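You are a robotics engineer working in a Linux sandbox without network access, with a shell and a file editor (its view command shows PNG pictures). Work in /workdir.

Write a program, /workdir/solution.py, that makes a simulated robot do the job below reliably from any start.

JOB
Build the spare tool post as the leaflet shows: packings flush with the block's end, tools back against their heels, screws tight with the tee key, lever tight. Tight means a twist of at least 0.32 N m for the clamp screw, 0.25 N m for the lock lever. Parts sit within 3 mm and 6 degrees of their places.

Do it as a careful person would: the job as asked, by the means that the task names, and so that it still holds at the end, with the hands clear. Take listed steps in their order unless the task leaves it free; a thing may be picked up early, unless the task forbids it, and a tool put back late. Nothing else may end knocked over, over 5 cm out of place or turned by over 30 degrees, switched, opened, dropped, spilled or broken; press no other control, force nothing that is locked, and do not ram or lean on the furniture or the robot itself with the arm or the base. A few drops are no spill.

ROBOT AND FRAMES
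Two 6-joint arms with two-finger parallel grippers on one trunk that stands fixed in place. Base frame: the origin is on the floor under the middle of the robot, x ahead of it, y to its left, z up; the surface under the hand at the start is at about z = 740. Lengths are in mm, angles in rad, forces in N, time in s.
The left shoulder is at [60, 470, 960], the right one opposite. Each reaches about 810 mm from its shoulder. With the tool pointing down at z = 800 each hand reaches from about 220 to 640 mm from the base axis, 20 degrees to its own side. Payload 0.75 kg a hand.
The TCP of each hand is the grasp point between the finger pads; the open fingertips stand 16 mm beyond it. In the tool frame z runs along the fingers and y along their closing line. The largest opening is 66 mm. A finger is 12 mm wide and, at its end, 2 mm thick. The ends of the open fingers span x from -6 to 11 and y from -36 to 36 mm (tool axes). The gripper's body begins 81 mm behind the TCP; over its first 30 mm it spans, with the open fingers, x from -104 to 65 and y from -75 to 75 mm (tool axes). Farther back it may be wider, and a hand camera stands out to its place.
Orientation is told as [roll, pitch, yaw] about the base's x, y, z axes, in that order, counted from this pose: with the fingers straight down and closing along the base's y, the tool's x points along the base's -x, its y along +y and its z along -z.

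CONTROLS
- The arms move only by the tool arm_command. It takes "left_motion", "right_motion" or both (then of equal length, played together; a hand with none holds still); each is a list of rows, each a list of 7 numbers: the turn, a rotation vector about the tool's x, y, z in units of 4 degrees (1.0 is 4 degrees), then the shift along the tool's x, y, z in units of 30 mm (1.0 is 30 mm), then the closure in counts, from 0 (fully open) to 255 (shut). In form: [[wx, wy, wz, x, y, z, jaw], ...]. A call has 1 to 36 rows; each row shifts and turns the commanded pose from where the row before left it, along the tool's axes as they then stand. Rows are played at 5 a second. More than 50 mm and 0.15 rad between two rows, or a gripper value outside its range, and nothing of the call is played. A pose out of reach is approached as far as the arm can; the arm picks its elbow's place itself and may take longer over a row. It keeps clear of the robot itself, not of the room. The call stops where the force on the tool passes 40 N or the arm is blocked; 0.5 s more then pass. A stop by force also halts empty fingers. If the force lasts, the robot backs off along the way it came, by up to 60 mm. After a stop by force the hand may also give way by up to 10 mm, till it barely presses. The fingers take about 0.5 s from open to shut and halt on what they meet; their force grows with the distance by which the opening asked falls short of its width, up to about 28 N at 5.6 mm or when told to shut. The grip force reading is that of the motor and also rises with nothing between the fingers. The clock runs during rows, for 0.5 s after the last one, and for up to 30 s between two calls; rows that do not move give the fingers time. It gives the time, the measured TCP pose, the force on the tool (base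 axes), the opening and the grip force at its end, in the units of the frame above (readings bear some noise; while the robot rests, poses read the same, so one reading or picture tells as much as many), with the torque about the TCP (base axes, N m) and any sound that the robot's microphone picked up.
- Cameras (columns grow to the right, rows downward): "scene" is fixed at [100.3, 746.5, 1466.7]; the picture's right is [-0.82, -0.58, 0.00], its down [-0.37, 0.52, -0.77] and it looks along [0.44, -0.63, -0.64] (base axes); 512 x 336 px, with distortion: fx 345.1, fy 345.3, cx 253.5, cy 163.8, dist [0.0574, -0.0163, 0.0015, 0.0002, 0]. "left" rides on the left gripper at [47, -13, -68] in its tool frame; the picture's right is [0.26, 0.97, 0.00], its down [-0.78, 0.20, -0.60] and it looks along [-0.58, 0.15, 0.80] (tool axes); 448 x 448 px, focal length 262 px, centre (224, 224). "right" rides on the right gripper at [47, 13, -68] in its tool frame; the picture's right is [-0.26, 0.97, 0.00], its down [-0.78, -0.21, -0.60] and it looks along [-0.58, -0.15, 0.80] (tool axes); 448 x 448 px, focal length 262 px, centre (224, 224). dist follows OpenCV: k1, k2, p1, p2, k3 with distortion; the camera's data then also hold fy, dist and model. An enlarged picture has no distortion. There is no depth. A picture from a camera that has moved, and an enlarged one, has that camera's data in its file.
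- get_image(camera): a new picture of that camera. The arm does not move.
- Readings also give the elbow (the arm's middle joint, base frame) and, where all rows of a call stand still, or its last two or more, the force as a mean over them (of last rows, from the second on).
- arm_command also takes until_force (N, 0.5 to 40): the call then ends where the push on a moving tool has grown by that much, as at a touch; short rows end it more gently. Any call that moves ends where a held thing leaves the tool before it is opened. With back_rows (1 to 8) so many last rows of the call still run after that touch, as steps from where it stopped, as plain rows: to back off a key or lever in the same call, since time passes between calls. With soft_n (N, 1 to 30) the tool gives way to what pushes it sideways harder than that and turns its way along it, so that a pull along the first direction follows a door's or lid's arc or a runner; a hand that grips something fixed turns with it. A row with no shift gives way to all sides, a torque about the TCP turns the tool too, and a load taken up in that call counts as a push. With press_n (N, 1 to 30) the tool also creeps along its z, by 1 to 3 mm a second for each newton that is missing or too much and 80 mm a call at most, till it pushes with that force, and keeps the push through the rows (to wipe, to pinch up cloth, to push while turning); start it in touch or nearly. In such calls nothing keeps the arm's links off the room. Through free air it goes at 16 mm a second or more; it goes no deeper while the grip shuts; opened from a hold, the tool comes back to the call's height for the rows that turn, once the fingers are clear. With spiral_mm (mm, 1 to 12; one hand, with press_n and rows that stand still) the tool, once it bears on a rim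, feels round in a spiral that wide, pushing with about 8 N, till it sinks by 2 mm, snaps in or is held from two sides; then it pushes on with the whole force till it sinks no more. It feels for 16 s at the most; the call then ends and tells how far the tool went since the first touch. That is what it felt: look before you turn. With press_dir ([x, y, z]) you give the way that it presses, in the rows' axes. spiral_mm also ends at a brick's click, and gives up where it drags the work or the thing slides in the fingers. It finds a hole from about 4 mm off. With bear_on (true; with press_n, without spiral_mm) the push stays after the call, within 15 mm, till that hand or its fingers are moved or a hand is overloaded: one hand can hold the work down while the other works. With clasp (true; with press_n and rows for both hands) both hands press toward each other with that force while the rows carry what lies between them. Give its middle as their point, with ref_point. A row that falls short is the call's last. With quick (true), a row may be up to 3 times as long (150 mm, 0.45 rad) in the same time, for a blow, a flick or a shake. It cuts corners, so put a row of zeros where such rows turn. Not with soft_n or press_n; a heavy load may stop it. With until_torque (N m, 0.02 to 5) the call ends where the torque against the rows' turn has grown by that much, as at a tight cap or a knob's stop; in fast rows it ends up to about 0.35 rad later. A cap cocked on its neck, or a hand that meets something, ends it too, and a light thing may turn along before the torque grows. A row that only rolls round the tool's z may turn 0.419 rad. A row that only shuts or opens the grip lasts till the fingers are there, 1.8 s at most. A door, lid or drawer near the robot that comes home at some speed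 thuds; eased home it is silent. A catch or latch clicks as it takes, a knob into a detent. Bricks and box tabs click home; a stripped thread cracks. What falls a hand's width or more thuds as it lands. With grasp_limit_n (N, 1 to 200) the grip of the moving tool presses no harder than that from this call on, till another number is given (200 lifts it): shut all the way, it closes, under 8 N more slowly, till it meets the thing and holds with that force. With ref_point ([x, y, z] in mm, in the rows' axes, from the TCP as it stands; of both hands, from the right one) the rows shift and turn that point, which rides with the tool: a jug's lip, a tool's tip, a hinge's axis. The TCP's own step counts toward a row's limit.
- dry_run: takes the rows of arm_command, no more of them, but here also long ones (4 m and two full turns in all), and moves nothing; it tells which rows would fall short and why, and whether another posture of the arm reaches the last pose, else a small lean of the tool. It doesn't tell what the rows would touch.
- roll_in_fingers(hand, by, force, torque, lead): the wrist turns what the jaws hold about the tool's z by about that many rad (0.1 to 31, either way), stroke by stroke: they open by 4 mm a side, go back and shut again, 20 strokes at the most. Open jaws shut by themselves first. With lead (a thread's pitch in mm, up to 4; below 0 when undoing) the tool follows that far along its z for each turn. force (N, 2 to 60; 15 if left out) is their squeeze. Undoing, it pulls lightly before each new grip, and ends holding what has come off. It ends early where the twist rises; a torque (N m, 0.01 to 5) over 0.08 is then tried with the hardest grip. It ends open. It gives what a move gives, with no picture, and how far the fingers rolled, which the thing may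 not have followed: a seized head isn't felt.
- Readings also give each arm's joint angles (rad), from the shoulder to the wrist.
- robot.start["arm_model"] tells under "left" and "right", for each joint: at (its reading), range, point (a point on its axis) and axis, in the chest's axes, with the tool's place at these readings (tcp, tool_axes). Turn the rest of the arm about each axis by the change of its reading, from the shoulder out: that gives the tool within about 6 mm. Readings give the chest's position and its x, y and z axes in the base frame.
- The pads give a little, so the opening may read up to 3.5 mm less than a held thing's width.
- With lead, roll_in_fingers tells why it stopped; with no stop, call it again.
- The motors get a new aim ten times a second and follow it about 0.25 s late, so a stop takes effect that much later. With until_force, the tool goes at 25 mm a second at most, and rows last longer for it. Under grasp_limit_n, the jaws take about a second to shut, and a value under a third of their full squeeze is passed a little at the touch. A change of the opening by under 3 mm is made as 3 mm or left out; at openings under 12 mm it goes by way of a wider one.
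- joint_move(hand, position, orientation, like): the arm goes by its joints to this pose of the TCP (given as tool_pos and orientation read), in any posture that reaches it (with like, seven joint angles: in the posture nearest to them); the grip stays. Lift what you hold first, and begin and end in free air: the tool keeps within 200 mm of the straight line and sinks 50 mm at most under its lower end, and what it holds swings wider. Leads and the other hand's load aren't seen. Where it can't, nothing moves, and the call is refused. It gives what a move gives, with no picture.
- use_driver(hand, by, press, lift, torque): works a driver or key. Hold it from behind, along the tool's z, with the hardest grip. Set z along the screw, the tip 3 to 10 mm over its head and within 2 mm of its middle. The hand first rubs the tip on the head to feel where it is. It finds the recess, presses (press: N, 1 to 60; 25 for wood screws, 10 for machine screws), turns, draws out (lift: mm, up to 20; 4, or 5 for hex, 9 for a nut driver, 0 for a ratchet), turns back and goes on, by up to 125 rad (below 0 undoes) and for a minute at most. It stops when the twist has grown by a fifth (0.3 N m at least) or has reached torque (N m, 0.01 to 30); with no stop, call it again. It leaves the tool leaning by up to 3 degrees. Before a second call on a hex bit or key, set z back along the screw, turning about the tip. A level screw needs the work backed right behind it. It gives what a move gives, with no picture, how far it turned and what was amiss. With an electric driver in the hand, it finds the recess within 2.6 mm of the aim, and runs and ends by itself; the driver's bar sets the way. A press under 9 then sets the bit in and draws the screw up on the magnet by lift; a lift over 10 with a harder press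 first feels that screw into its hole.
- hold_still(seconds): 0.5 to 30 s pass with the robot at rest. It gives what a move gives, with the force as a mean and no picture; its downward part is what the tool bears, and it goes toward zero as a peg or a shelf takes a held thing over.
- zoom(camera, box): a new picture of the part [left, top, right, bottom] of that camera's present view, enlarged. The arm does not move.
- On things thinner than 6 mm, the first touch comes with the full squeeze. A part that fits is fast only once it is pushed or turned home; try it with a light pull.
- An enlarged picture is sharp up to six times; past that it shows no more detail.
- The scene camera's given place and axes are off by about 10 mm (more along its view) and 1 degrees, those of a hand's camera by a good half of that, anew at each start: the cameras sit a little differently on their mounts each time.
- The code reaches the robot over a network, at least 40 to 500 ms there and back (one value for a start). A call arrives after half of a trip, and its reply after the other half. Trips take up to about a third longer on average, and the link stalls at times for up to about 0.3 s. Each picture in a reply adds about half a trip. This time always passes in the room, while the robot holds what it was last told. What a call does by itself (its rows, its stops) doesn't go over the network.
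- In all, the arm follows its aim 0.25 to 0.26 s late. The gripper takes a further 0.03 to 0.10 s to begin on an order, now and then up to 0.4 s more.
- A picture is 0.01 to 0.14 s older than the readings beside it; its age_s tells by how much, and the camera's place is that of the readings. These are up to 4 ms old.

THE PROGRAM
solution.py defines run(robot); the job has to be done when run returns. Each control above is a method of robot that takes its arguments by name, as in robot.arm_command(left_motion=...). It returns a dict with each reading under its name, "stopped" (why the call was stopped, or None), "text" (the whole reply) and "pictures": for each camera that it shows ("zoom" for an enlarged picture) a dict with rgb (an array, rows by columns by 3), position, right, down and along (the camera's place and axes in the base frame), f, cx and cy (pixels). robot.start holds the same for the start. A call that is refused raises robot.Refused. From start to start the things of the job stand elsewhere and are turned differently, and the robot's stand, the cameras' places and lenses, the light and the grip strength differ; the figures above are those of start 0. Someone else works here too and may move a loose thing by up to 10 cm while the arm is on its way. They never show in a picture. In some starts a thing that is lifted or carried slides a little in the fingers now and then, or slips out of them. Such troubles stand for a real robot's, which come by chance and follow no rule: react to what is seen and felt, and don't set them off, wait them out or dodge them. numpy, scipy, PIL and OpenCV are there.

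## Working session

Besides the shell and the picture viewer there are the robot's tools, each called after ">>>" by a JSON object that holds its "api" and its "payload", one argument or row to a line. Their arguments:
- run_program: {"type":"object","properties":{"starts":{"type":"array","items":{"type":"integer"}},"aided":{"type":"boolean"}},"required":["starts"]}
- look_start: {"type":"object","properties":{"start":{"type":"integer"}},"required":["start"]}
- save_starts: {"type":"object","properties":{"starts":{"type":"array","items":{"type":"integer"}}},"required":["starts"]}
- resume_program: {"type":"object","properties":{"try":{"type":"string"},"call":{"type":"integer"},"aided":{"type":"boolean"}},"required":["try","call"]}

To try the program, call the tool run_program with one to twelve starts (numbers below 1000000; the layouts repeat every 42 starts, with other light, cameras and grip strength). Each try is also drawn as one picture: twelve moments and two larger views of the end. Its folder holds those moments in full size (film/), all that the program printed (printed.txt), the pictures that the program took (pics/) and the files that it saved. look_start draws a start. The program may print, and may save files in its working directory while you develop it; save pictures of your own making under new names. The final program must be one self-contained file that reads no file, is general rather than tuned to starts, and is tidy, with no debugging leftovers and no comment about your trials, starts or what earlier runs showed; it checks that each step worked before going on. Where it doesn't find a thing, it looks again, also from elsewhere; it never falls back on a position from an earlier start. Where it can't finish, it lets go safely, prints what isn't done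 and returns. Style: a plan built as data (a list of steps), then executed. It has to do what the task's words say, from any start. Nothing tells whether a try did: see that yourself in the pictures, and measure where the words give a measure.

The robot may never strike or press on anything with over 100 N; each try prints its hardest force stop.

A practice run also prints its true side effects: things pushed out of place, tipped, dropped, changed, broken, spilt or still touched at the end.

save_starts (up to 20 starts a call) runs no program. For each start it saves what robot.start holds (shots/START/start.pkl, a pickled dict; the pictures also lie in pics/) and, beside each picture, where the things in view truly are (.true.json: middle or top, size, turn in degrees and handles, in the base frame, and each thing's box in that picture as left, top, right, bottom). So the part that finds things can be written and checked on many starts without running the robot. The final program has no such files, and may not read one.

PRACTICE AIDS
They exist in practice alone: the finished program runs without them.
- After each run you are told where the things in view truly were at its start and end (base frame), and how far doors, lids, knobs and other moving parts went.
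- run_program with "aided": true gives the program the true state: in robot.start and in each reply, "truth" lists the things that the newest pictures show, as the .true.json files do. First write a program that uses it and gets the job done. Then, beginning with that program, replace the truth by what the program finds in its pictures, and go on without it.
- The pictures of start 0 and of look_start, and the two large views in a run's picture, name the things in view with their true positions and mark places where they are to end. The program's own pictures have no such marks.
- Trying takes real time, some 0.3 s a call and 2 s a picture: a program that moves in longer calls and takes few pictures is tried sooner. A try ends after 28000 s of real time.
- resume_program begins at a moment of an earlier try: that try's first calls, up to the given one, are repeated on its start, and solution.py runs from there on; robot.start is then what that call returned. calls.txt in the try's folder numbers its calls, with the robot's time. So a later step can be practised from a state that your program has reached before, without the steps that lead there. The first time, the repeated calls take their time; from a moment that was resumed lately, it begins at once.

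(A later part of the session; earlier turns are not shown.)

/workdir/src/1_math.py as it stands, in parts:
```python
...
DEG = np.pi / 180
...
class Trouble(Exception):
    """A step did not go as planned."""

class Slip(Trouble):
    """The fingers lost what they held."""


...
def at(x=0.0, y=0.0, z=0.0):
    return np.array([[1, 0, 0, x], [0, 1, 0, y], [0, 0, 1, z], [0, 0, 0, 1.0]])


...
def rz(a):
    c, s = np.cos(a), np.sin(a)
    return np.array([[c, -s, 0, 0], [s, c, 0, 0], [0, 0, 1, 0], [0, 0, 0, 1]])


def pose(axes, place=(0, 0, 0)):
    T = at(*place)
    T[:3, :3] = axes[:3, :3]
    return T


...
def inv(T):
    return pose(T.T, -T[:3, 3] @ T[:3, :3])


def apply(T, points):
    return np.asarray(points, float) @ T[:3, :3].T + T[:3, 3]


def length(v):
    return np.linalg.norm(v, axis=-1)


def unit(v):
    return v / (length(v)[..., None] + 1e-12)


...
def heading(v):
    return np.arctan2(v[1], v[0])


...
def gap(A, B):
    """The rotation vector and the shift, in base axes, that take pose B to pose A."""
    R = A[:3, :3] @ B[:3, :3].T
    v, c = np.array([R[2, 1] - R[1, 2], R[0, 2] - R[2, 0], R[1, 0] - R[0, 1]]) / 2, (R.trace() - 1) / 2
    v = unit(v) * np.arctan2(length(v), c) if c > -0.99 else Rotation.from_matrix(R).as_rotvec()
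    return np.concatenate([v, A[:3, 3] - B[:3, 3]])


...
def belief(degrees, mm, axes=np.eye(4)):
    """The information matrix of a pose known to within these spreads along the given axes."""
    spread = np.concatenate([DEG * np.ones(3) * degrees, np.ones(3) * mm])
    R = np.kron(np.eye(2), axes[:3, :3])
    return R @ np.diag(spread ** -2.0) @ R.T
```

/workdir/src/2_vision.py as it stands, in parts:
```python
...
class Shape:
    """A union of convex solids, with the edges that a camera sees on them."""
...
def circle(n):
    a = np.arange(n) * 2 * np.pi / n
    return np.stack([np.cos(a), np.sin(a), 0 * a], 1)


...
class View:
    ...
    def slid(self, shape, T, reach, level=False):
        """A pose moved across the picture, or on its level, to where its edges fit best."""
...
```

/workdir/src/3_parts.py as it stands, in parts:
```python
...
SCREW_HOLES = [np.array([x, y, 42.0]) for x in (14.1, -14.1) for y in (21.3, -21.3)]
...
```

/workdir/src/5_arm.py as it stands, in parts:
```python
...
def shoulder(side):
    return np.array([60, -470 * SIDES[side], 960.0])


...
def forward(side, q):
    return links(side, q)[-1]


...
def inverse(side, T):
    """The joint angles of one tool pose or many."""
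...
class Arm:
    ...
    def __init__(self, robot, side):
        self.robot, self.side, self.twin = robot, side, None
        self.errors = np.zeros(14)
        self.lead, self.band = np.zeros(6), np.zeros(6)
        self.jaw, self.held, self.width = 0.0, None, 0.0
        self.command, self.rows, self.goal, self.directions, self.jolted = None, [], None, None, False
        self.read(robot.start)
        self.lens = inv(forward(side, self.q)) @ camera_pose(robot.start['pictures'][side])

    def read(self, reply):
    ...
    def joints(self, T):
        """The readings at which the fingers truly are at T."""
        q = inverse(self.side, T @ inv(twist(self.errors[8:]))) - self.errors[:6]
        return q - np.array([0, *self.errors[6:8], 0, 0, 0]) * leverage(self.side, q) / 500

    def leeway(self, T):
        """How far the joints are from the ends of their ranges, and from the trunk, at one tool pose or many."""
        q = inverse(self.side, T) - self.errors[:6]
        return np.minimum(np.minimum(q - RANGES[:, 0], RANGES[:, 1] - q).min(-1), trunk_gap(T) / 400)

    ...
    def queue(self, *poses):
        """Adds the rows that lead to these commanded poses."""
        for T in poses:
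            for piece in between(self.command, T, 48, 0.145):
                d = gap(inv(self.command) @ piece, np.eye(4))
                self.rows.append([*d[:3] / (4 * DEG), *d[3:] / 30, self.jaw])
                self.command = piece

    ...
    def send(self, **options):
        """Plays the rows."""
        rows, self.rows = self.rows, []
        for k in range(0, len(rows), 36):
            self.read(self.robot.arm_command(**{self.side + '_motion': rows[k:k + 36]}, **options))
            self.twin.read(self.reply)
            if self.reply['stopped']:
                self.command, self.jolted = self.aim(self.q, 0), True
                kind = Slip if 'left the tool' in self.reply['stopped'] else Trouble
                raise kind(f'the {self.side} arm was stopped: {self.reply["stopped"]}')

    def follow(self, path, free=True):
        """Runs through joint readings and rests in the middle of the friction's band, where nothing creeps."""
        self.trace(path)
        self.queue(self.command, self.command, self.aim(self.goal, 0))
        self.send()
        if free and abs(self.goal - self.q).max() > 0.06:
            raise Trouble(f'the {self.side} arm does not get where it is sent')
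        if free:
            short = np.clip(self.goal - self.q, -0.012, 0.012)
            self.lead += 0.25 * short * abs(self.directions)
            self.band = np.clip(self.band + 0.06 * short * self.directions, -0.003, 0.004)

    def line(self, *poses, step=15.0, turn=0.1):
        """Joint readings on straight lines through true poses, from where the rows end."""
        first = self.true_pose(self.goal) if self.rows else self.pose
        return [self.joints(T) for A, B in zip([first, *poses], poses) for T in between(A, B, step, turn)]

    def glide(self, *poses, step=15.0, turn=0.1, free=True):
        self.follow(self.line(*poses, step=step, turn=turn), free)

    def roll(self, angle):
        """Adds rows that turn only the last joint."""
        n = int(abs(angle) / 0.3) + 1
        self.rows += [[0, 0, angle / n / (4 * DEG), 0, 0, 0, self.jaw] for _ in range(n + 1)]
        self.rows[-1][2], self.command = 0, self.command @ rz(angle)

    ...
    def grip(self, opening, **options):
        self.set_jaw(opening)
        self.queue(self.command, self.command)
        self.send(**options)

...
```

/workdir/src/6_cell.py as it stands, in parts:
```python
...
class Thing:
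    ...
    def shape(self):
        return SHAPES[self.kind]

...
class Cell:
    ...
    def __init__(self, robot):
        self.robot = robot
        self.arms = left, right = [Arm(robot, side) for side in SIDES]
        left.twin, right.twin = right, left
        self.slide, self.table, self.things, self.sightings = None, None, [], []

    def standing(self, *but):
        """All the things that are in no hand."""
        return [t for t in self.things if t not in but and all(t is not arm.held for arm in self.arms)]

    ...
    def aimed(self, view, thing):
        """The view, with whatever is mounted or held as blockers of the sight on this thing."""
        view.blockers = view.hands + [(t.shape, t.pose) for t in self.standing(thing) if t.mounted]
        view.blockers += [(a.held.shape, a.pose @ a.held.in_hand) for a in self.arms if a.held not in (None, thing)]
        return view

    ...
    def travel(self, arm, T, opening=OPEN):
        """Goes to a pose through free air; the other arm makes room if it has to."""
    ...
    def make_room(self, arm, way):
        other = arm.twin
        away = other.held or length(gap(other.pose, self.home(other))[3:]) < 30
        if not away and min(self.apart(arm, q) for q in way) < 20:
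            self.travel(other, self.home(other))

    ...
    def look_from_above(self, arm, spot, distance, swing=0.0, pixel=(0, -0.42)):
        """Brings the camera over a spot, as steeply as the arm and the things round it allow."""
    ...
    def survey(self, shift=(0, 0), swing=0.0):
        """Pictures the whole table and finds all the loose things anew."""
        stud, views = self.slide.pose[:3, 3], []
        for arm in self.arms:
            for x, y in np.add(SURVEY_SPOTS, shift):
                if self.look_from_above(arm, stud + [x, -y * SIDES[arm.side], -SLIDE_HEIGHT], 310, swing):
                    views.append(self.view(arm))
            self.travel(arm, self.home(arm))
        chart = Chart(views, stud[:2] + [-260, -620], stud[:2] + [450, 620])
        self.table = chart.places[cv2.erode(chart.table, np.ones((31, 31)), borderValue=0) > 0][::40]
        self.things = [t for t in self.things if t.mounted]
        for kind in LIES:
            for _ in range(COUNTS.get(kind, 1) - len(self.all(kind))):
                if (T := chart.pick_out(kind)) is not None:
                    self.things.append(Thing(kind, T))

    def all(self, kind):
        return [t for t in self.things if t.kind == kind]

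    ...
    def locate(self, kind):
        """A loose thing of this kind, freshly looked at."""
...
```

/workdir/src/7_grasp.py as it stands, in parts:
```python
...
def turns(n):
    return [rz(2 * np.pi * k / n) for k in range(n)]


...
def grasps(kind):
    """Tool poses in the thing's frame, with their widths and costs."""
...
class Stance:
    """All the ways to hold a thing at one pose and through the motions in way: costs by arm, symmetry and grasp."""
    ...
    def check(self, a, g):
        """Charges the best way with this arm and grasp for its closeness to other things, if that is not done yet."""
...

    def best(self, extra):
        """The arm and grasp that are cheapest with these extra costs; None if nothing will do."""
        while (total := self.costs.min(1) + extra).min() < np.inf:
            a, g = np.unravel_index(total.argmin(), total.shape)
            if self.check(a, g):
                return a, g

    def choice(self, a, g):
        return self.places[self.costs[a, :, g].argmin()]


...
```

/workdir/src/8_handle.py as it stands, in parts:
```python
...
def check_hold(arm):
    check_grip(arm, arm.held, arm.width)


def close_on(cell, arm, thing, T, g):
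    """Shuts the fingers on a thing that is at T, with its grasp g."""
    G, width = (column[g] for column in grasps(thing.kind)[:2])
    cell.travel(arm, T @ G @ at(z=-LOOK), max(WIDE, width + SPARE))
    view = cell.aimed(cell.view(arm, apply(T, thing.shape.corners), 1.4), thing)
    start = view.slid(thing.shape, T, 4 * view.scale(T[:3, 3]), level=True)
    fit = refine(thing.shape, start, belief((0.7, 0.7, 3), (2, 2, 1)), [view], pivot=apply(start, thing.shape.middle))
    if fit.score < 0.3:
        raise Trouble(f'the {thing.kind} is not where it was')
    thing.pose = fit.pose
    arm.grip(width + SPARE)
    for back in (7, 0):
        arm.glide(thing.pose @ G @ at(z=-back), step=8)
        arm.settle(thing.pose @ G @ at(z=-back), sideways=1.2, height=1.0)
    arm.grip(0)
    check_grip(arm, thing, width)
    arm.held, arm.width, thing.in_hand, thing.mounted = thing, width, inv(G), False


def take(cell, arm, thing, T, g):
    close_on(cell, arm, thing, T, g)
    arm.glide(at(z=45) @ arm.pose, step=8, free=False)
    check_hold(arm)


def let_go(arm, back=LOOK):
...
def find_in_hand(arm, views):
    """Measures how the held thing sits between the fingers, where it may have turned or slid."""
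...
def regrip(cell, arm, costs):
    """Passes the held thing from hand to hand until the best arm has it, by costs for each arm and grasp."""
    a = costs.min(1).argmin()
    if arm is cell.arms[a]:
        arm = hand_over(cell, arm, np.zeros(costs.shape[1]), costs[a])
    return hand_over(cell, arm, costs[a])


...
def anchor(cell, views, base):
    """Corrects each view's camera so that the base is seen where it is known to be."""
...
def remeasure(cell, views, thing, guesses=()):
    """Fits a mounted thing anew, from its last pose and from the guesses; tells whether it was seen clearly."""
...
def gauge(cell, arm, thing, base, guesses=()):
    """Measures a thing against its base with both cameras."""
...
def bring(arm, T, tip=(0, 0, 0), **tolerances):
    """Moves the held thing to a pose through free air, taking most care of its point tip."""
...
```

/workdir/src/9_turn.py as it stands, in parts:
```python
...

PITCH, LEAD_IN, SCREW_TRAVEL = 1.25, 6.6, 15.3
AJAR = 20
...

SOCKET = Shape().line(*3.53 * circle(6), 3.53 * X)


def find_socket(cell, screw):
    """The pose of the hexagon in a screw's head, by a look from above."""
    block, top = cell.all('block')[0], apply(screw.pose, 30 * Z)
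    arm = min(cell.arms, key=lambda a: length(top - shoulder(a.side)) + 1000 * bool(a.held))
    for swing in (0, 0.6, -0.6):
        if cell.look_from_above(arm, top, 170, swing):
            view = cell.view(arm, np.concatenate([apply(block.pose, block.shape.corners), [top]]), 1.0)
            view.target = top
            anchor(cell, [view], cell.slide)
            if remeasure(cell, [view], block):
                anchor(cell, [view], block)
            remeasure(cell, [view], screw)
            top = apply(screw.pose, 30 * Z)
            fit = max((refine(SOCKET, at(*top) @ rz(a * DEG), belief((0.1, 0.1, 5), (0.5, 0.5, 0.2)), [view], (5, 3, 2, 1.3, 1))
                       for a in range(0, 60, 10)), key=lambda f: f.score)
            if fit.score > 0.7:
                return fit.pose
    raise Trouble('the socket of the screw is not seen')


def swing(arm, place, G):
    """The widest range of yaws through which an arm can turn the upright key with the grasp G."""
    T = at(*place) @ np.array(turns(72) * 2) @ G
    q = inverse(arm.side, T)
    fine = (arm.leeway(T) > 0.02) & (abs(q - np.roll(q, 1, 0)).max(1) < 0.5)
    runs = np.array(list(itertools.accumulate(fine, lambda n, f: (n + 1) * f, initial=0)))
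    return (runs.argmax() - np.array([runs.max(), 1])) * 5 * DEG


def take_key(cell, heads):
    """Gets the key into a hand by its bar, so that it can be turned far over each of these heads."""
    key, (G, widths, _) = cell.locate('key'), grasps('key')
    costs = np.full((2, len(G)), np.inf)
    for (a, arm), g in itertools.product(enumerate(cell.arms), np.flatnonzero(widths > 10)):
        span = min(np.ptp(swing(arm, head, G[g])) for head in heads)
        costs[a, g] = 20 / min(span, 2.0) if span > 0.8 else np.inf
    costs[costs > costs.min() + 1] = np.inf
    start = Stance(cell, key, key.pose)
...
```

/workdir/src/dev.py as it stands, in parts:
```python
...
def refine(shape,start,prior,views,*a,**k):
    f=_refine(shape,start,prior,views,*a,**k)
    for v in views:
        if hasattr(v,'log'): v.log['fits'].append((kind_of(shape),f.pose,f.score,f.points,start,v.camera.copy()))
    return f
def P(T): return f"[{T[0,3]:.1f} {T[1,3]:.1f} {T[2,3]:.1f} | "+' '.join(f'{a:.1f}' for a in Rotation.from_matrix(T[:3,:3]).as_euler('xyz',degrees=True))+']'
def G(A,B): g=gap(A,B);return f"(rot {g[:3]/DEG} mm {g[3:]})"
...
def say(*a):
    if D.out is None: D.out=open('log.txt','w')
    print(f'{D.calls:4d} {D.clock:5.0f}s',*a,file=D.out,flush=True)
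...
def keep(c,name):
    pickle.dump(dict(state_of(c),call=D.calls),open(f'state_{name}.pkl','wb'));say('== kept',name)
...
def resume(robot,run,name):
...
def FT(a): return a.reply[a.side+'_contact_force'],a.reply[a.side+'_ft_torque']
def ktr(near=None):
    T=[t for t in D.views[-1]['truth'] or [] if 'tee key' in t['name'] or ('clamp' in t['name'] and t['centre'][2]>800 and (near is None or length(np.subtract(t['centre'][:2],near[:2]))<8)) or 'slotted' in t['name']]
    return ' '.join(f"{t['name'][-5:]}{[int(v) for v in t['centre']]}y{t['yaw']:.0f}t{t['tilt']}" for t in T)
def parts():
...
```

```bash
cd /workdir && python - <<'EOF'
p='src/7_grasp.py';s=open(p).read()
a=s.index('    def best(self');b=s.index('    def choice')
s=s[:a]+'''    def verified(self):
        """The checked cost of each arm and grasp."""
        for a, g in np.argwhere(self.costs.min(1) < np.inf):
            while self.costs[a, :, g].min() < np.inf and not self.check(a, g):
                pass
        return self.costs.min(1)

'''+s[b:]
open(p,'w').write(s)

p='src/5_arm.py';s=open(p).read()
s=s.replace("self.jaw, self.held, self.width = 0.0, None, 0.0","self.jaw, self.held, self.grasp, self.width = 0.0, None, None, 0.0")
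s=s.replace('''            if self.reply['stopped']:
                self.command, self.jolted = self.aim(self.q, 0), True
                kind = Slip if 'left the tool' in self.reply['stopped'] else Trouble
                raise kind(f'the {self.side} arm was stopped: {self.reply["stopped"]}')
''','''            if why := self.reply['stopped']:
                self.command, self.jolted = forward(self.side, self.q), 'now the measured one' not in why
                raise (Slip if 'left the tool' in why else Stop)(f'the {self.side} arm was stopped: {why}')
''')
s=s.replace('''    def follow(self, path, free=True):''','''    def follow(self, path, free=True, **options):''')
s=s.replace('''        self.queue(self.command, self.command, self.aim(self.goal, 0))
        self.send()''','''        self.queue(self.command, self.command, self.aim(self.goal, 0))
        self.send(**options)''')
s=s.replace('''    def glide(self, *poses, step=15.0, turn=0.1, free=True):
        self.follow(self.line(*poses, step=step, turn=turn), free)''','''    def glide(self, *poses, step=15.0, turn=0.1, free=True, **options):
        self.follow(self.line(*poses, step=step, turn=turn), free, **options)''')
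open(p,'w').write(s)

p='src/1_math.py';s=open(p).read()
s=s.replace('''class Slip(Trouble):''','''class Stop(Trouble):
    """An arm met a force or a torque that ended its move."""


class Slip(Trouble):''')
open(p,'w').write(s)

p='src/8_handle.py';s=open(p).read()
s=s.replace("arm.held, arm.width, thing.in_hand, thing.mounted = thing, width, inv(G), False","arm.held, arm.grasp, arm.width, thing.in_hand, thing.mounted = thing, g, width, inv(G), False")
s=s.replace("    arm.grip(0)\n    check_grip","    arm.grip(0, grasp_limit_n=200)\n    check_grip")
s=s.replace('''    a = costs.min(1).argmin()
    if arm is cell.arms[a]:''','''    a = costs.min(1).argmin()
    if costs[cell.arms.index(arm), arm.grasp] < np.inf:
        return arm
    if arm is cell.arms[a]:''')
open(p,'w').write(s)

p='src/9_turn.py';s=open(p).read()
s=s.replace("1.25, 6.6, 15.3","1.25, 6.6, 14.5")
a=s.index('SOCKET = ')
s=s[:a]+'''SOCKET = Shape().line(*3.53 * circle(6), 3.53 * X)
HEAD_TOP = (30 - SCREW_TRAVEL) * Z
SEARCH = np.concatenate([[0 * X], circle(6), 1.7 * circle(12)[1::2], 2 * circle(6), 2.8 * circle(18)])
SCREW_TWIST = 0.6


def find_socket(cell, hole):
    """How the hexagon in a screw's head is turned in the block, by a look from above."""
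    block = cell.all('block')[0]
    top = apply(block.pose, hole + HEAD_TOP)
    arm = min(cell.arms, key=lambda a: length(top - shoulder(a.side)) + 1000 * bool(a.held))
    for swing in (0, 0.6, -0.6):
        if cell.look_from_above(arm, top, 170, swing):
            view = cell.view(arm, np.concatenate([apply(block.pose, block.shape.corners), [top]]), 1.0)
            view.target = top
            anchor(cell, [view], cell.slide)
            if remeasure(cell, [view], block):
                anchor(cell, [view], block)
            view.blockers = view.hands + [(cell.slide.shape, cell.slide.pose)]
            starts = [view.slid(SOCKET, block.pose @ at(*hole + HEAD_TOP) @ rz(a * DEG), 12) for a in range(0, 60, 10)]
            fit = max((refine(SOCKET, T, belief((0.1, 0.1, 5), 0.5), [view], (5, 3, 2, 1.3, 1)) for T in starts),
                      key=lambda f: f.score)
            say('   socket', round(fit.score, 2), fit.points, P(inv(block.pose) @ fit.pose), ktr(top))
            if fit.score > 0.6 and fit.points > 12:
                return heading((inv(block.pose) @ fit.pose)[:3, 0])
    raise Trouble('the socket of the screw is not seen')


def swing(arm, place, G):
    """The widest range of yaws through which an arm can turn the upright key with the grasp G."""
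    T = at(*place) @ np.array(turns(72) * 2) @ G
    q = inverse(arm.side, T)
    fine = (arm.leeway(T) > 0.02) & (abs(q - np.roll(q, 1, 0)).max(1) < 0.5)
    runs = np.array(list(itertools.accumulate(fine, lambda n, f: (n + 1) * f, initial=0)))
    return (runs.argmax() - np.array([runs.max(), 1])) * 5 * DEG


def take_key(cell, costs):
    """Takes the key and passes it on until it is held in a way that has a finite cost."""
    key, widths = cell.locate('key'), grasps('key')[1]
    start = Stance(cell, key, key.pose)
    total = start.verified() + np.minimum(costs - costs.min(), np.where(widths < 10, 10, 20))
    if total.min() == np.inf:
        raise Trouble('no hand can take the key')
    a, g = np.unravel_index(total.argmin(), total.shape)
    take(cell, cell.arms[a], key, start.choice(a, g), g)
    cell.key_yaw = heading(key.pose[:3, 0]) if cell.key_yaw is None else cell.key_yaw
    return regrip(cell, cell.arms[a], costs)


def key_in_hand(cell, costs):
    holder = next((arm for arm in cell.arms if arm.held), None)
    return regrip(cell, holder, costs) if holder else take_key(cell, costs)


def turning_costs(cell):
    """Finite costs for the arms and the grasps on the key's bar that turn it farthest over all the screws."""
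    (G, widths, _), heads = grasps('key'), apply(cell.slide.pose, np.add(SCREW_HOLES, HEAD_TOP + 3 * Z))
    costs = np.full((2, len(G)), np.inf)
    for (a, arm), g in itertools.product(enumerate(cell.arms), np.flatnonzero(widths > 10)):
        span = min(np.ptp(swing(arm, head, G[g])) for head in heads)
        costs[a, g] = 20 / np.clip(span, 0.1, 2.0)
    say('   spans', 20 / costs.min(1) / DEG)
    return np.where(costs < costs.min() + 1, costs, np.inf)


def sink(arm, aim, spacing):
    """Lowers the key's tip into a hole at aim(), trying all round till it sinks."""
    for offset in spacing * SEARCH:
        T = at(*offset) @ aim()
        bring(arm, at(z=2.5) @ T, sideways=0.4)
        h = gap(arm.pose @ arm.held.in_hand, T)[3:]
        arm.glide(at(z=-6) @ T @ inv(arm.held.in_hand), step=1.5, free=False)
        say('   peck', offset, h, G(arm.pose @ arm.held.in_hand, T))
        if (arm.pose @ arm.held.in_hand)[2, 3] < T[2, 3] - 2.3:
            return T
        arm.glide(at(z=8) @ T @ inv(arm.held.in_hand), step=3, free=False)
    raise Trouble('the key does not go in')


def tighten(cell, hole, yaw):
    """Turns a screw with the key, which is set in anew after each stroke, until the twist is there."""
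    arm, block = key_in_hand(cell, turning_costs(cell)), cell.all('block')[0]
    key = arm.held

    def aim():
        gauge(cell, arm, key, block)
        say('   ', G(key.pose, block.pose @ place), ktr(key.pose[:3, 3]))
        return block.pose @ place

    for _ in range(10):
        low, high = swing(arm, apply(block.pose, hole + HEAD_TOP), inv(key.in_hand)) - heading(block.pose[:3, 0])
        high = min(high, (low + high) / 2 + 55 * DEG)
        yaw = high - (high - yaw) % (60 * DEG)
        place = at(*hole + HEAD_TOP) @ rz(yaw)
        cell.travel(arm, at(z=10) @ block.pose @ place @ inv(key.in_hand))
        T = sink(arm, aim, 1.2)
        way = [arm.joints(at(z=-7) @ T @ rz(-a) @ inv(key.in_hand)) for a in np.arange(0, yaw - low + 0.01, 2.5 * DEG)]
        cell.make_room(arm, way)
        try:
            arm.follow(way, False, until_torque=SCREW_TWIST)
        except Stop:
            pass
        twist_felt, reached = arm.reply[arm.side + '_ft_torque'][2], arm.pose @ key.in_hand
        say('   stroke', round((yaw - low) / DEG), G(reached, T), *FT(arm), arm.opening, arm.reply['stopped'])
        tight = arm.reply['stopped'] and twist_felt > 0.45
        eased = T @ rz(heading((inv(T) @ reached)[:3, 0]) + (7 if tight else 2) * DEG)
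        arm.glide(*[at(z=z) @ eased @ inv(key.in_hand) for z in (-4, 12)], step=3, turn=0.04, free=False)
        check_hold(arm)
        if tight:
            return
        yaw = heading((inv(block.pose) @ eased)[:3, 0]) + 3 * DEG
    raise Trouble('the screw does not get tight')


def stow_key(cell):
    """Stands the key in its block, turned as it was."""
    stand = cell.locate('key block')
    key = next((arm.held for arm in cell.arms if arm.held), None) or cell.locate('key')
    away = at(*80 * unit((shoulder('right') - stand.middle) * [1, 1, 0]) + 45 * Z)

    def home():
        return at(*apply(stand.pose, 6 * Z)) @ rz(cell.key_yaw)

    arm = key_in_hand(cell, Stance(cell, key, home(), [at(z=15), at(z=40), away], turns(1)).verified())
    cell.travel(arm, away @ home() @ inv(arm.held.in_hand))
    view = cell.view(arm)
    find_in_hand(arm, [cell.aimed(view, arm.held)])
    guess = cell.aimed(view, stand).slid(stand.shape, stand.pose, 20, level=True)
    if not remeasure(cell, [view], stand, [guess]):
        raise Trouble('the block of the key is not where it was')
    say('   stand', P(stand.pose), P(guess), P(arm.held.pose), ktr())
    cell.travel(arm, at(z=36) @ home() @ inv(arm.held.in_hand))
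    T = sink(arm, lambda: at(z=28) @ home(), 1.7)
    arm.glide(at(z=-28) @ T @ inv(arm.held.in_hand), step=4, free=False)
    say('   down', G(arm.pose @ arm.held.in_hand, home()))
    let_go(arm)
'''
open(p,'w').write(s)
p='src/6_cell.py';s=open(p).read()
s=s.replace("self.slide, self.table, self.things, self.sightings = None, None, [], []","self.slide, self.table, self.key_yaw, self.things, self.sightings = None, None, None, [], []")
s=s.replace("self.things = [t for t in self.things if t.mounted]","self.things = [t for t in self.things if t.mounted or t not in self.standing()]")
open(p,'w').write(s)
EOF
cat > exp/x16.py <<'EOF'
def experiment(robot):
    c=resume(robot,'048_start0','down1');c.key_yaw=None
    Y=[find_socket(c,h) for h in SCREW_HOLES[:2]]
    for h,y in zip(SCREW_HOLES,Y):
        tighten(c,h,y);c.view(c.arms[1]);say(ktr(),parts())
    keep(c,'tight')
    stow_key(c);c.view(c.arms[1]);say(ktr())
    keep(c,'stowed')
EOF
./build.sh exp/x16.py
```

```text
2013 solution.py
```

>>> {"api": "resume_program", "payload": {
  "try": "048_start0",
  "call": 952,
  "aided": true
}}

```text
start 0: the program ran to its end; ended at 2282 s after 7 calls; force stops 0; side effects: none; picture: runs/051_start0/film.png
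truly, at the start (base frame, mm): bronze pivot sleeve middle [442.0, 23.0, 764.0], turned 88.0 degrees; seating ring middle [723.0, 318.0, 744.0], turned 32.0 degrees; slotted tool block middle [529.0, 233.0, 761.0], turned 90.0 degrees; heeled packing middle [431.0, 447.0, 748.0], turned -113.0 degrees; green lathe tool middle [679.0, 426.0, 746.0], turned -100.0 degrees; heeled packing middle [402.0, 303.0, 748.0], turned 177.0 degrees; green lathe tool middle [540.0, 388.0, 746.0], turned -107.0 degrees; tall post collar middle [542.0, -382.0, 754.0], turned 34.0 degrees; brass thrust washer middle [659.0, -107.0, 762.0], turned -126.0 degrees; clamp screw middle [412.0, -49.0, 745.0], turned -64.0 degrees; clamp screw middle [546.0, -171.0, 745.0], turned -115.0 degrees; clamp screw middle [367.0, -268.0, 745.0], turned 87.0 degrees; clamp screw middle [370.0, -354.0, 745.0], turned 96.0 degrees; lock lever middle [650.0, -264.0, 751.0], turned -16.0 degrees; screw block middle [450.0, -280.0, 751.0], turned -90.0 degrees; washer peg middle [659.0, -107.0, 752.0], turned -126.0 degrees
truly, at the end (base frame, mm): bronze pivot sleeve middle [560.0, 30.0, 818.0], turned 124.0 degrees; seating ring middle [560.0, 30.0, 798.0], turned -91.0 degrees; slotted tool block middle [560.0, 30.0, 823.0], turned 90.0 degrees; heeled packing middle [574.0, 9.0, 820.0], turned 91.0 degrees; green lathe tool middle [558.0, 9.0, 823.0], turned 90.0 degrees; heeled packing middle [548.0, 51.0, 820.0], turned -91.0 degrees; green lathe tool middle [565.0, 51.0, 823.0], turned -90.0 degrees; tall post collar middle [542.0, -382.0, 754.0], turned 34.0 degrees; brass thrust washer middle [659.0, -107.0, 762.0], turned -126.0 degrees; clamp screw middle [574.0, 9.0, 844.0], turned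 -59.0 degrees; clamp screw middle [575.0, 51.0, 844.0], turned 132.0 degrees; clamp screw middle [367.0, -268.0, 745.0], turned 87.0 degrees; clamp screw middle [370.0, -354.0, 745.0], turned 96.0 degrees; lock lever middle [650.0, -264.0, 751.0], turned -16.0 degrees; washer peg middle [659.0, -107.0, 752.0], turned -126.0 degrees; screw block middle [450.0, -280.0, 751.0], turned -90.0 degrees
```

```bash
cd /workdir && ./L 051
```

```text
/workdir/runs/051_start0
 955 2273s socket 0.87 12 [14.0 21.2 57.3 | 0.0 -0.0 40.6] block[560, 30, 823]y90t0 screw[575, 51, 844]y132t0 e key[690, -361, 799]y-66t0
 957 2277s socket 0.91 12 [14.0 21.0 57.2 | 0.0 -0.0 40.8] block[560, 30, 823]y90t0 screw[575, 51, 844]y132t0 e key[690, -361, 799]y-66t0
 959 2282s socket 0.72 12 [13.9 21.5 56.9 | -0.0 -0.0 49.2] block[560, 30, 823]y90t0 screw[575, 51, 844]y132t0 e key[690, -361, 799]y-66t0
 959 2282s Traceback (most recent call last):
 File "solution.py", line 1952, in run
 try: experiment(robot)
 File "solution.py", line 2008, in experiment
 Y=[find_socket(c,h) for h in SCREW_HOLES[:2]]
 File "solution.py", line 1792, in find_socket
 raise Trouble('the socket of the screw is not seen')
<run_path>.Trouble: the socket of the screw is not seen

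 959 2282s real 11 cpu 3
```

```bash
cd /workdir && ls && wc -l src/*.py exp/x16.py && cat src/9_turn.py && cat exp/x16.py
```

```text
L
build.sh
exp
pics
runs
shots
solution.py
src
start0
tmp
  132 src/1_math.py
  287 src/2_vision.py
  153 src/3_parts.py
  120 src/4_find.py
  234 src/5_arm.py
  259 src/6_cell.py
  138 src/7_grasp.py
  328 src/8_handle.py
  252 src/9_turn.py
  102 src/dev.py
    8 exp/x16.py
 2013 total


# ---------------------------------------------------------------- screws

PITCH, LEAD_IN, SCREW_TRAVEL = 1.25, 6.6, 14.5
AJAR = 20


def swept(T, angles):
    """The motions that turn clockwise about a pose's z by these angles."""
    return [T @ rz(-angle) @ inv(T) for angle in angles]


def insert_screw(cell, hole):
    """Stands a screw in the plain mouth of its hole, and starts its thread."""
    block = cell.all('block')[0]
    mouth, angles = block.pose @ at(*hole - LEAD_IN * Z), np.arange(1, 5) * 12 * DEG
    arm, T = fetch(cell, 'screw', lambda t: [Stance(cell, t, mouth, [at(z=16), *swept(mouth, angles)])])
    screw, turn = arm.held, pose(inv(block.pose) @ T)

    def over(height):
        return block.pose @ at(*hole + height * Z) @ turn

    cell.travel(arm, over(16) @ inv(screw.in_hand))
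    for _ in range(6):
        gauge(cell, arm, screw, block)
        off = gap(over(3), screw.pose)
        say('   over', off[:3] / DEG, off[3:])
        bring(arm, over(3))
        if length(off[3:5]) > 2.5 or length(off[:3]) > 3 * DEG:
            continue
        for height in (-2, -LEAD_IN - 1):
            arm.glide(over(height) @ inv(screw.in_hand), step=2, free=False)
            arm.settle(over(height) @ inv(screw.in_hand), screw.in_hand[:3, 3], 0.8, 1.6, tries=2, free=False)
        gauge(cell, arm, screw, block)
        say('   in', G(screw.pose, over(0)))
        if apply(inv(over(0)), screw.pose[:3, 3])[2] < 1.8 - LEAD_IN:
            way = [over(-LEAD_IN - 2) @ rz(-angle) @ inv(screw.in_hand) for angle in angles]
            arm.glide(*itertools.takewhile(lambda U: arm.leeway(U) > 0, way), free=False)
            let_go(arm, 20)
            screw.mounted, screw.pose = True, over(-LEAD_IN)
            return screw
        bring(arm, over(5))
    raise Trouble('the screw does not go into its hole')


def stroke_room(cell, screw, T, rolls):
    points = cell.obstacles(screw)
    points = points[length(points - T[:3, 3]) < 190]
    return np.array([room(gripper_shape(AJAR), T @ rz(roll), points, floor=False) for roll in rolls])


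def plan_strokes(cell, screw, head, sinking):
    """The arm, the tool pose at the start of the best stroke of the wrist round a head, and that stroke's angle."""
    rolls, options = np.arange(-160, 161, 10) * DEG, []
    for arm in cell.arms:
        for swing in np.arange(-60, 61, 20) * DEG:
            poses = [at(*head) @ tool_axes(arm.azimuth(head) + swing, tilt * DEG) @ at(z=-12.5) for tilt in range(5, 46, 5)]
            for T in [T for T in poses if arm.leeway(T) > 0.05 and arm.joints(T)[2] > 0.85][:4]:
                rolled = T @ np.array([rz(roll) for roll in rolls])
                fine = (arm.leeway(rolled) > 0.05) & (abs(rolled[:, 2, 1]) < 0.58)
                for U in (T, at(z=-sinking) @ T):
                    fine[fine] = stroke_room(cell, screw, U, rolls[fine]) > 2.8
                turned = np.unwrap(heading(rolled[:, :3, 1].T))
                for first, span in itertools.product(range(len(rolls)), range(2, 15)):
                    if first + span < len(rolls) and fine[first:first + span + 1].all():
                        gain = (turned[first] - turned[first + span]) / (span + 12) * (1 - 0.5 * (np.pi - lean(T)))
                        options.append((gain, arm, rolled[first], rolls[span] - rolls[0]))
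    if not options:
        raise Trouble('no hand can turn the screw')
    return max(options, key=lambda option: option[0])[1:]


def twirl(cell, screw, head, sinking, more):
    """Turns a head with strokes of the wrist while it sinks by so much, and on for some more mm of thread."""
    arm, T, span = plan_strokes(cell, screw, head, sinking)
    say('   strokes', arm.side, round(180 - lean(T) / DEG), round(span / DEG), arm.joints(T))
    cell.travel(arm, T @ rz(span / 2) @ at(z=-40), AJAR)
    arm.glide(T @ rz(span / 2) @ at(z=-8), step=8)
    arm.settle(T @ rz(span / 2), 12.5 * Z, 0.7, 1.0)
    arm.roll(-span / 2)
    arm.send()
    for sunk in np.arange(0, sinking + more, 0.8 * span * PITCH / (2 * np.pi)):
        arm.settle(at(z=-min(sunk, sinking)) @ T, 12.5 * Z, 0.9, 1.0, tries=2)
        try:
            for opening, angle in ((10, span), (AJAR, -span)):
                arm.set_jaw(opening)
                arm.queue(arm.command)
                arm.roll(angle)
            arm.send()
        except Slip:
            arm.grip(AJAR)
            break
    arm.glide(arm.pose @ at(z=-40), free=False)
    return arm


def run_down(cell, screw, hole):
    """Turns a screw with the fingers until it stands on the tool."""
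    block, left = cell.all('block')[0], SCREW_TRAVEL - LEAD_IN
    for _ in range(8):
        sinking = np.clip(left, 0, 4.8)
        head = apply(block.pose, hole + (27 - SCREW_TRAVEL + max(left, 0)) * Z)
        last = sinking >= left
        arm = twirl(cell, screw, head, sinking, 1.0 * last)
        gauge(cell, arm, screw, block, [screw.pose @ at(z=-sinking * k) for k in (0.5, 1)])
        left = apply(inv(block.pose), screw.pose[:3, 3])[2] - hole[2] + SCREW_TRAVEL
        say('   ran', round(left, 2), tr('screw', screw.middle), tr('block', block.middle))
        if last and left < 0.7:
            return
    raise Trouble('the screw does not run down')


# ---------------------------------------------------------------- the key

SOCKET = Shape().line(*3.53 * circle(6), 3.53 * X)
HEAD_TOP = (30 - SCREW_TRAVEL) * Z
SEARCH = np.concatenate([[0 * X], circle(6), 1.7 * circle(12)[1::2], 2 * circle(6), 2.8 * circle(18)])
SCREW_TWIST = 0.6


def find_socket(cell, hole):
    """How the hexagon in a screw's head is turned in the block, by a look from above."""
    block = cell.all('block')[0]
    top = apply(block.pose, hole + HEAD_TOP)
    arm = min(cell.arms, key=lambda a: length(top - shoulder(a.side)) + 1000 * bool(a.held))
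    for swing in (0, 0.6, -0.6):
        if cell.look_from_above(arm, top, 170, swing):
            view = cell.view(arm, np.concatenate([apply(block.pose, block.shape.corners), [top]]), 1.0)
            view.target = top
            anchor(cell, [view], cell.slide)
            if remeasure(cell, [view], block):
                anchor(cell, [view], block)
            view.blockers = view.hands + [(cell.slide.shape, cell.slide.pose)]
            starts = [view.slid(SOCKET, block.pose @ at(*hole + HEAD_TOP) @ rz(a * DEG), 12) for a in range(0, 60, 10)]
            fit = max((refine(SOCKET, T, belief((0.1, 0.1, 5), 0.5), [view], (5, 3, 2, 1.3, 1)) for T in starts),
                      key=lambda f: f.score)
            say('   socket', round(fit.score, 2), fit.points, P(inv(block.pose) @ fit.pose), ktr(top))
            if fit.score > 0.6 and fit.points > 12:
                return heading((inv(block.pose) @ fit.pose)[:3, 0])
    raise Trouble('the socket of the screw is not seen')


def swing(arm, place, G):
    """The widest range of yaws through which an arm can turn the upright key with the grasp G."""
    T = at(*place) @ np.array(turns(72) * 2) @ G
    q = inverse(arm.side, T)
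    fine = (arm.leeway(T) > 0.02) & (abs(q - np.roll(q, 1, 0)).max(1) < 0.5)
    runs = np.array(list(itertools.accumulate(fine, lambda n, f: (n + 1) * f, initial=0)))
    return (runs.argmax() - np.array([runs.max(), 1])) * 5 * DEG


def take_key(cell, costs):
    """Takes the key and passes it on until it is held in a way that has a finite cost."""
    key, widths = cell.locate('key'), grasps('key')[1]
    start = Stance(cell, key, key.pose)
    total = start.verified() + np.minimum(costs - costs.min(), np.where(widths < 10, 10, 20))
    if total.min() == np.inf:
        raise Trouble('no hand can take the key')
    a, g = np.unravel_index(total.argmin(), total.shape)
    take(cell, cell.arms[a], key, start.choice(a, g), g)
    cell.key_yaw = heading(key.pose[:3, 0]) if cell.key_yaw is None else cell.key_yaw
    return regrip(cell, cell.arms[a], costs)


def key_in_hand(cell, costs):
    holder = next((arm for arm in cell.arms if arm.held), None)
    return regrip(cell, holder, costs) if holder else take_key(cell, costs)


def turning_costs(cell):
    """Finite costs for the arms and the grasps on the key's bar that turn it farthest over all the screws."""
    (G, widths, _), heads = grasps('key'), apply(cell.slide.pose, np.add(SCREW_HOLES, HEAD_TOP + 3 * Z))
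    costs = np.full((2, len(G)), np.inf)
    for (a, arm), g in itertools.product(enumerate(cell.arms), np.flatnonzero(widths > 10)):
        span = min(np.ptp(swing(arm, head, G[g])) for head in heads)
        costs[a, g] = 20 / np.clip(span, 0.1, 2.0)
    say('   spans', 20 / costs.min(1) / DEG)
    return np.where(costs < costs.min() + 1, costs, np.inf)


def sink(arm, aim, spacing):
    """Lowers the key's tip into a hole at aim(), trying all round till it sinks."""
    for offset in spacing * SEARCH:
        T = at(*offset) @ aim()
        bring(arm, at(z=2.5) @ T, sideways=0.4)
        h = gap(arm.pose @ arm.held.in_hand, T)[3:]
        arm.glide(at(z=-6) @ T @ inv(arm.held.in_hand), step=1.5, free=False)
        say('   peck', offset, h, G(arm.pose @ arm.held.in_hand, T))
        if (arm.pose @ arm.held.in_hand)[2, 3] < T[2, 3] - 2.3:
            return T
        arm.glide(at(z=8) @ T @ inv(arm.held.in_hand), step=3, free=False)
    raise Trouble('the key does not go in')


def tighten(cell, hole, yaw):
    """Turns a screw with the key, which is set in anew after each stroke, until the twist is there."""
    arm, block = key_in_hand(cell, turning_costs(cell)), cell.all('block')[0]
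    key = arm.held

    def aim():
        gauge(cell, arm, key, block)
        say('   ', G(key.pose, block.pose @ place), ktr(key.pose[:3, 3]))
        return block.pose @ place

    for _ in range(10):
        low, high = swing(arm, apply(block.pose, hole + HEAD_TOP), inv(key.in_hand)) - heading(block.pose[:3, 0])
        high = min(high, (low + high) / 2 + 55 * DEG)
        yaw = high - (high - yaw) % (60 * DEG)
        place = at(*hole + HEAD_TOP) @ rz(yaw)
        cell.travel(arm, at(z=10) @ block.pose @ place @ inv(key.in_hand))
        T = sink(arm, aim, 1.2)
        way = [arm.joints(at(z=-7) @ T @ rz(-a) @ inv(key.in_hand)) for a in np.arange(0, yaw - low + 0.01, 2.5 * DEG)]
        cell.make_room(arm, way)
        try:
            arm.follow(way, False, until_torque=SCREW_TWIST)
        except Stop:
            pass
        twist_felt, reached = arm.reply[arm.side + '_ft_torque'][2], arm.pose @ key.in_hand
        say('   stroke', round((yaw - low) / DEG), G(reached, T), *FT(arm), arm.opening, arm.reply['stopped'])
        tight = arm.reply['stopped'] and twist_felt > 0.45
        eased = T @ rz(heading((inv(T) @ reached)[:3, 0]) + (7 if tight else 2) * DEG)
        arm.glide(*[at(z=z) @ eased @ inv(key.in_hand) for z in (-4, 12)], step=3, turn=0.04, free=False)
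        check_hold(arm)
        if tight:
            return
        yaw = heading((inv(block.pose) @ eased)[:3, 0]) + 3 * DEG
    raise Trouble('the screw does not get tight')


def stow_key(cell):
    """Stands the key in its block, turned as it was."""
    stand = cell.locate('key block')
    key = next((arm.held for arm in cell.arms if arm.held), None) or cell.locate('key')
    away = at(*80 * unit((shoulder('right') - stand.middle) * [1, 1, 0]) + 45 * Z)

    def home():
        return at(*apply(stand.pose, 6 * Z)) @ rz(cell.key_yaw)

    arm = key_in_hand(cell, Stance(cell, key, home(), [at(z=15), at(z=40), away], turns(1)).verified())
    cell.travel(arm, away @ home() @ inv(arm.held.in_hand))
    view = cell.view(arm)
    find_in_hand(arm, [cell.aimed(view, arm.held)])
    guess = cell.aimed(view, stand).slid(stand.shape, stand.pose, 20, level=True)
    if not remeasure(cell, [view], stand, [guess]):
        raise Trouble('the block of the key is not where it was')
    say('   stand', P(stand.pose), P(guess), P(arm.held.pose), ktr())
    cell.travel(arm, at(z=36) @ home() @ inv(arm.held.in_hand))
    T = sink(arm, lambda: at(z=28) @ home(), 1.7)
    arm.glide(at(z=-28) @ T @ inv(arm.held.in_hand), step=4, free=False)
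    say('   down', G(arm.pose @ arm.held.in_hand, home()))
    let_go(arm)
def experiment(robot):
    c=resume(robot,'048_start0','down1');c.key_yaw=None
    Y=[find_socket(c,h) for h in SCREW_HOLES[:2]]
    for h,y in zip(SCREW_HOLES,Y):
        tighten(c,h,y);c.view(c.arms[1]);say(ktr(),parts())
    keep(c,'tight')
    stow_key(c);c.view(c.arms[1]);say(ktr())
    keep(c,'stowed')
```

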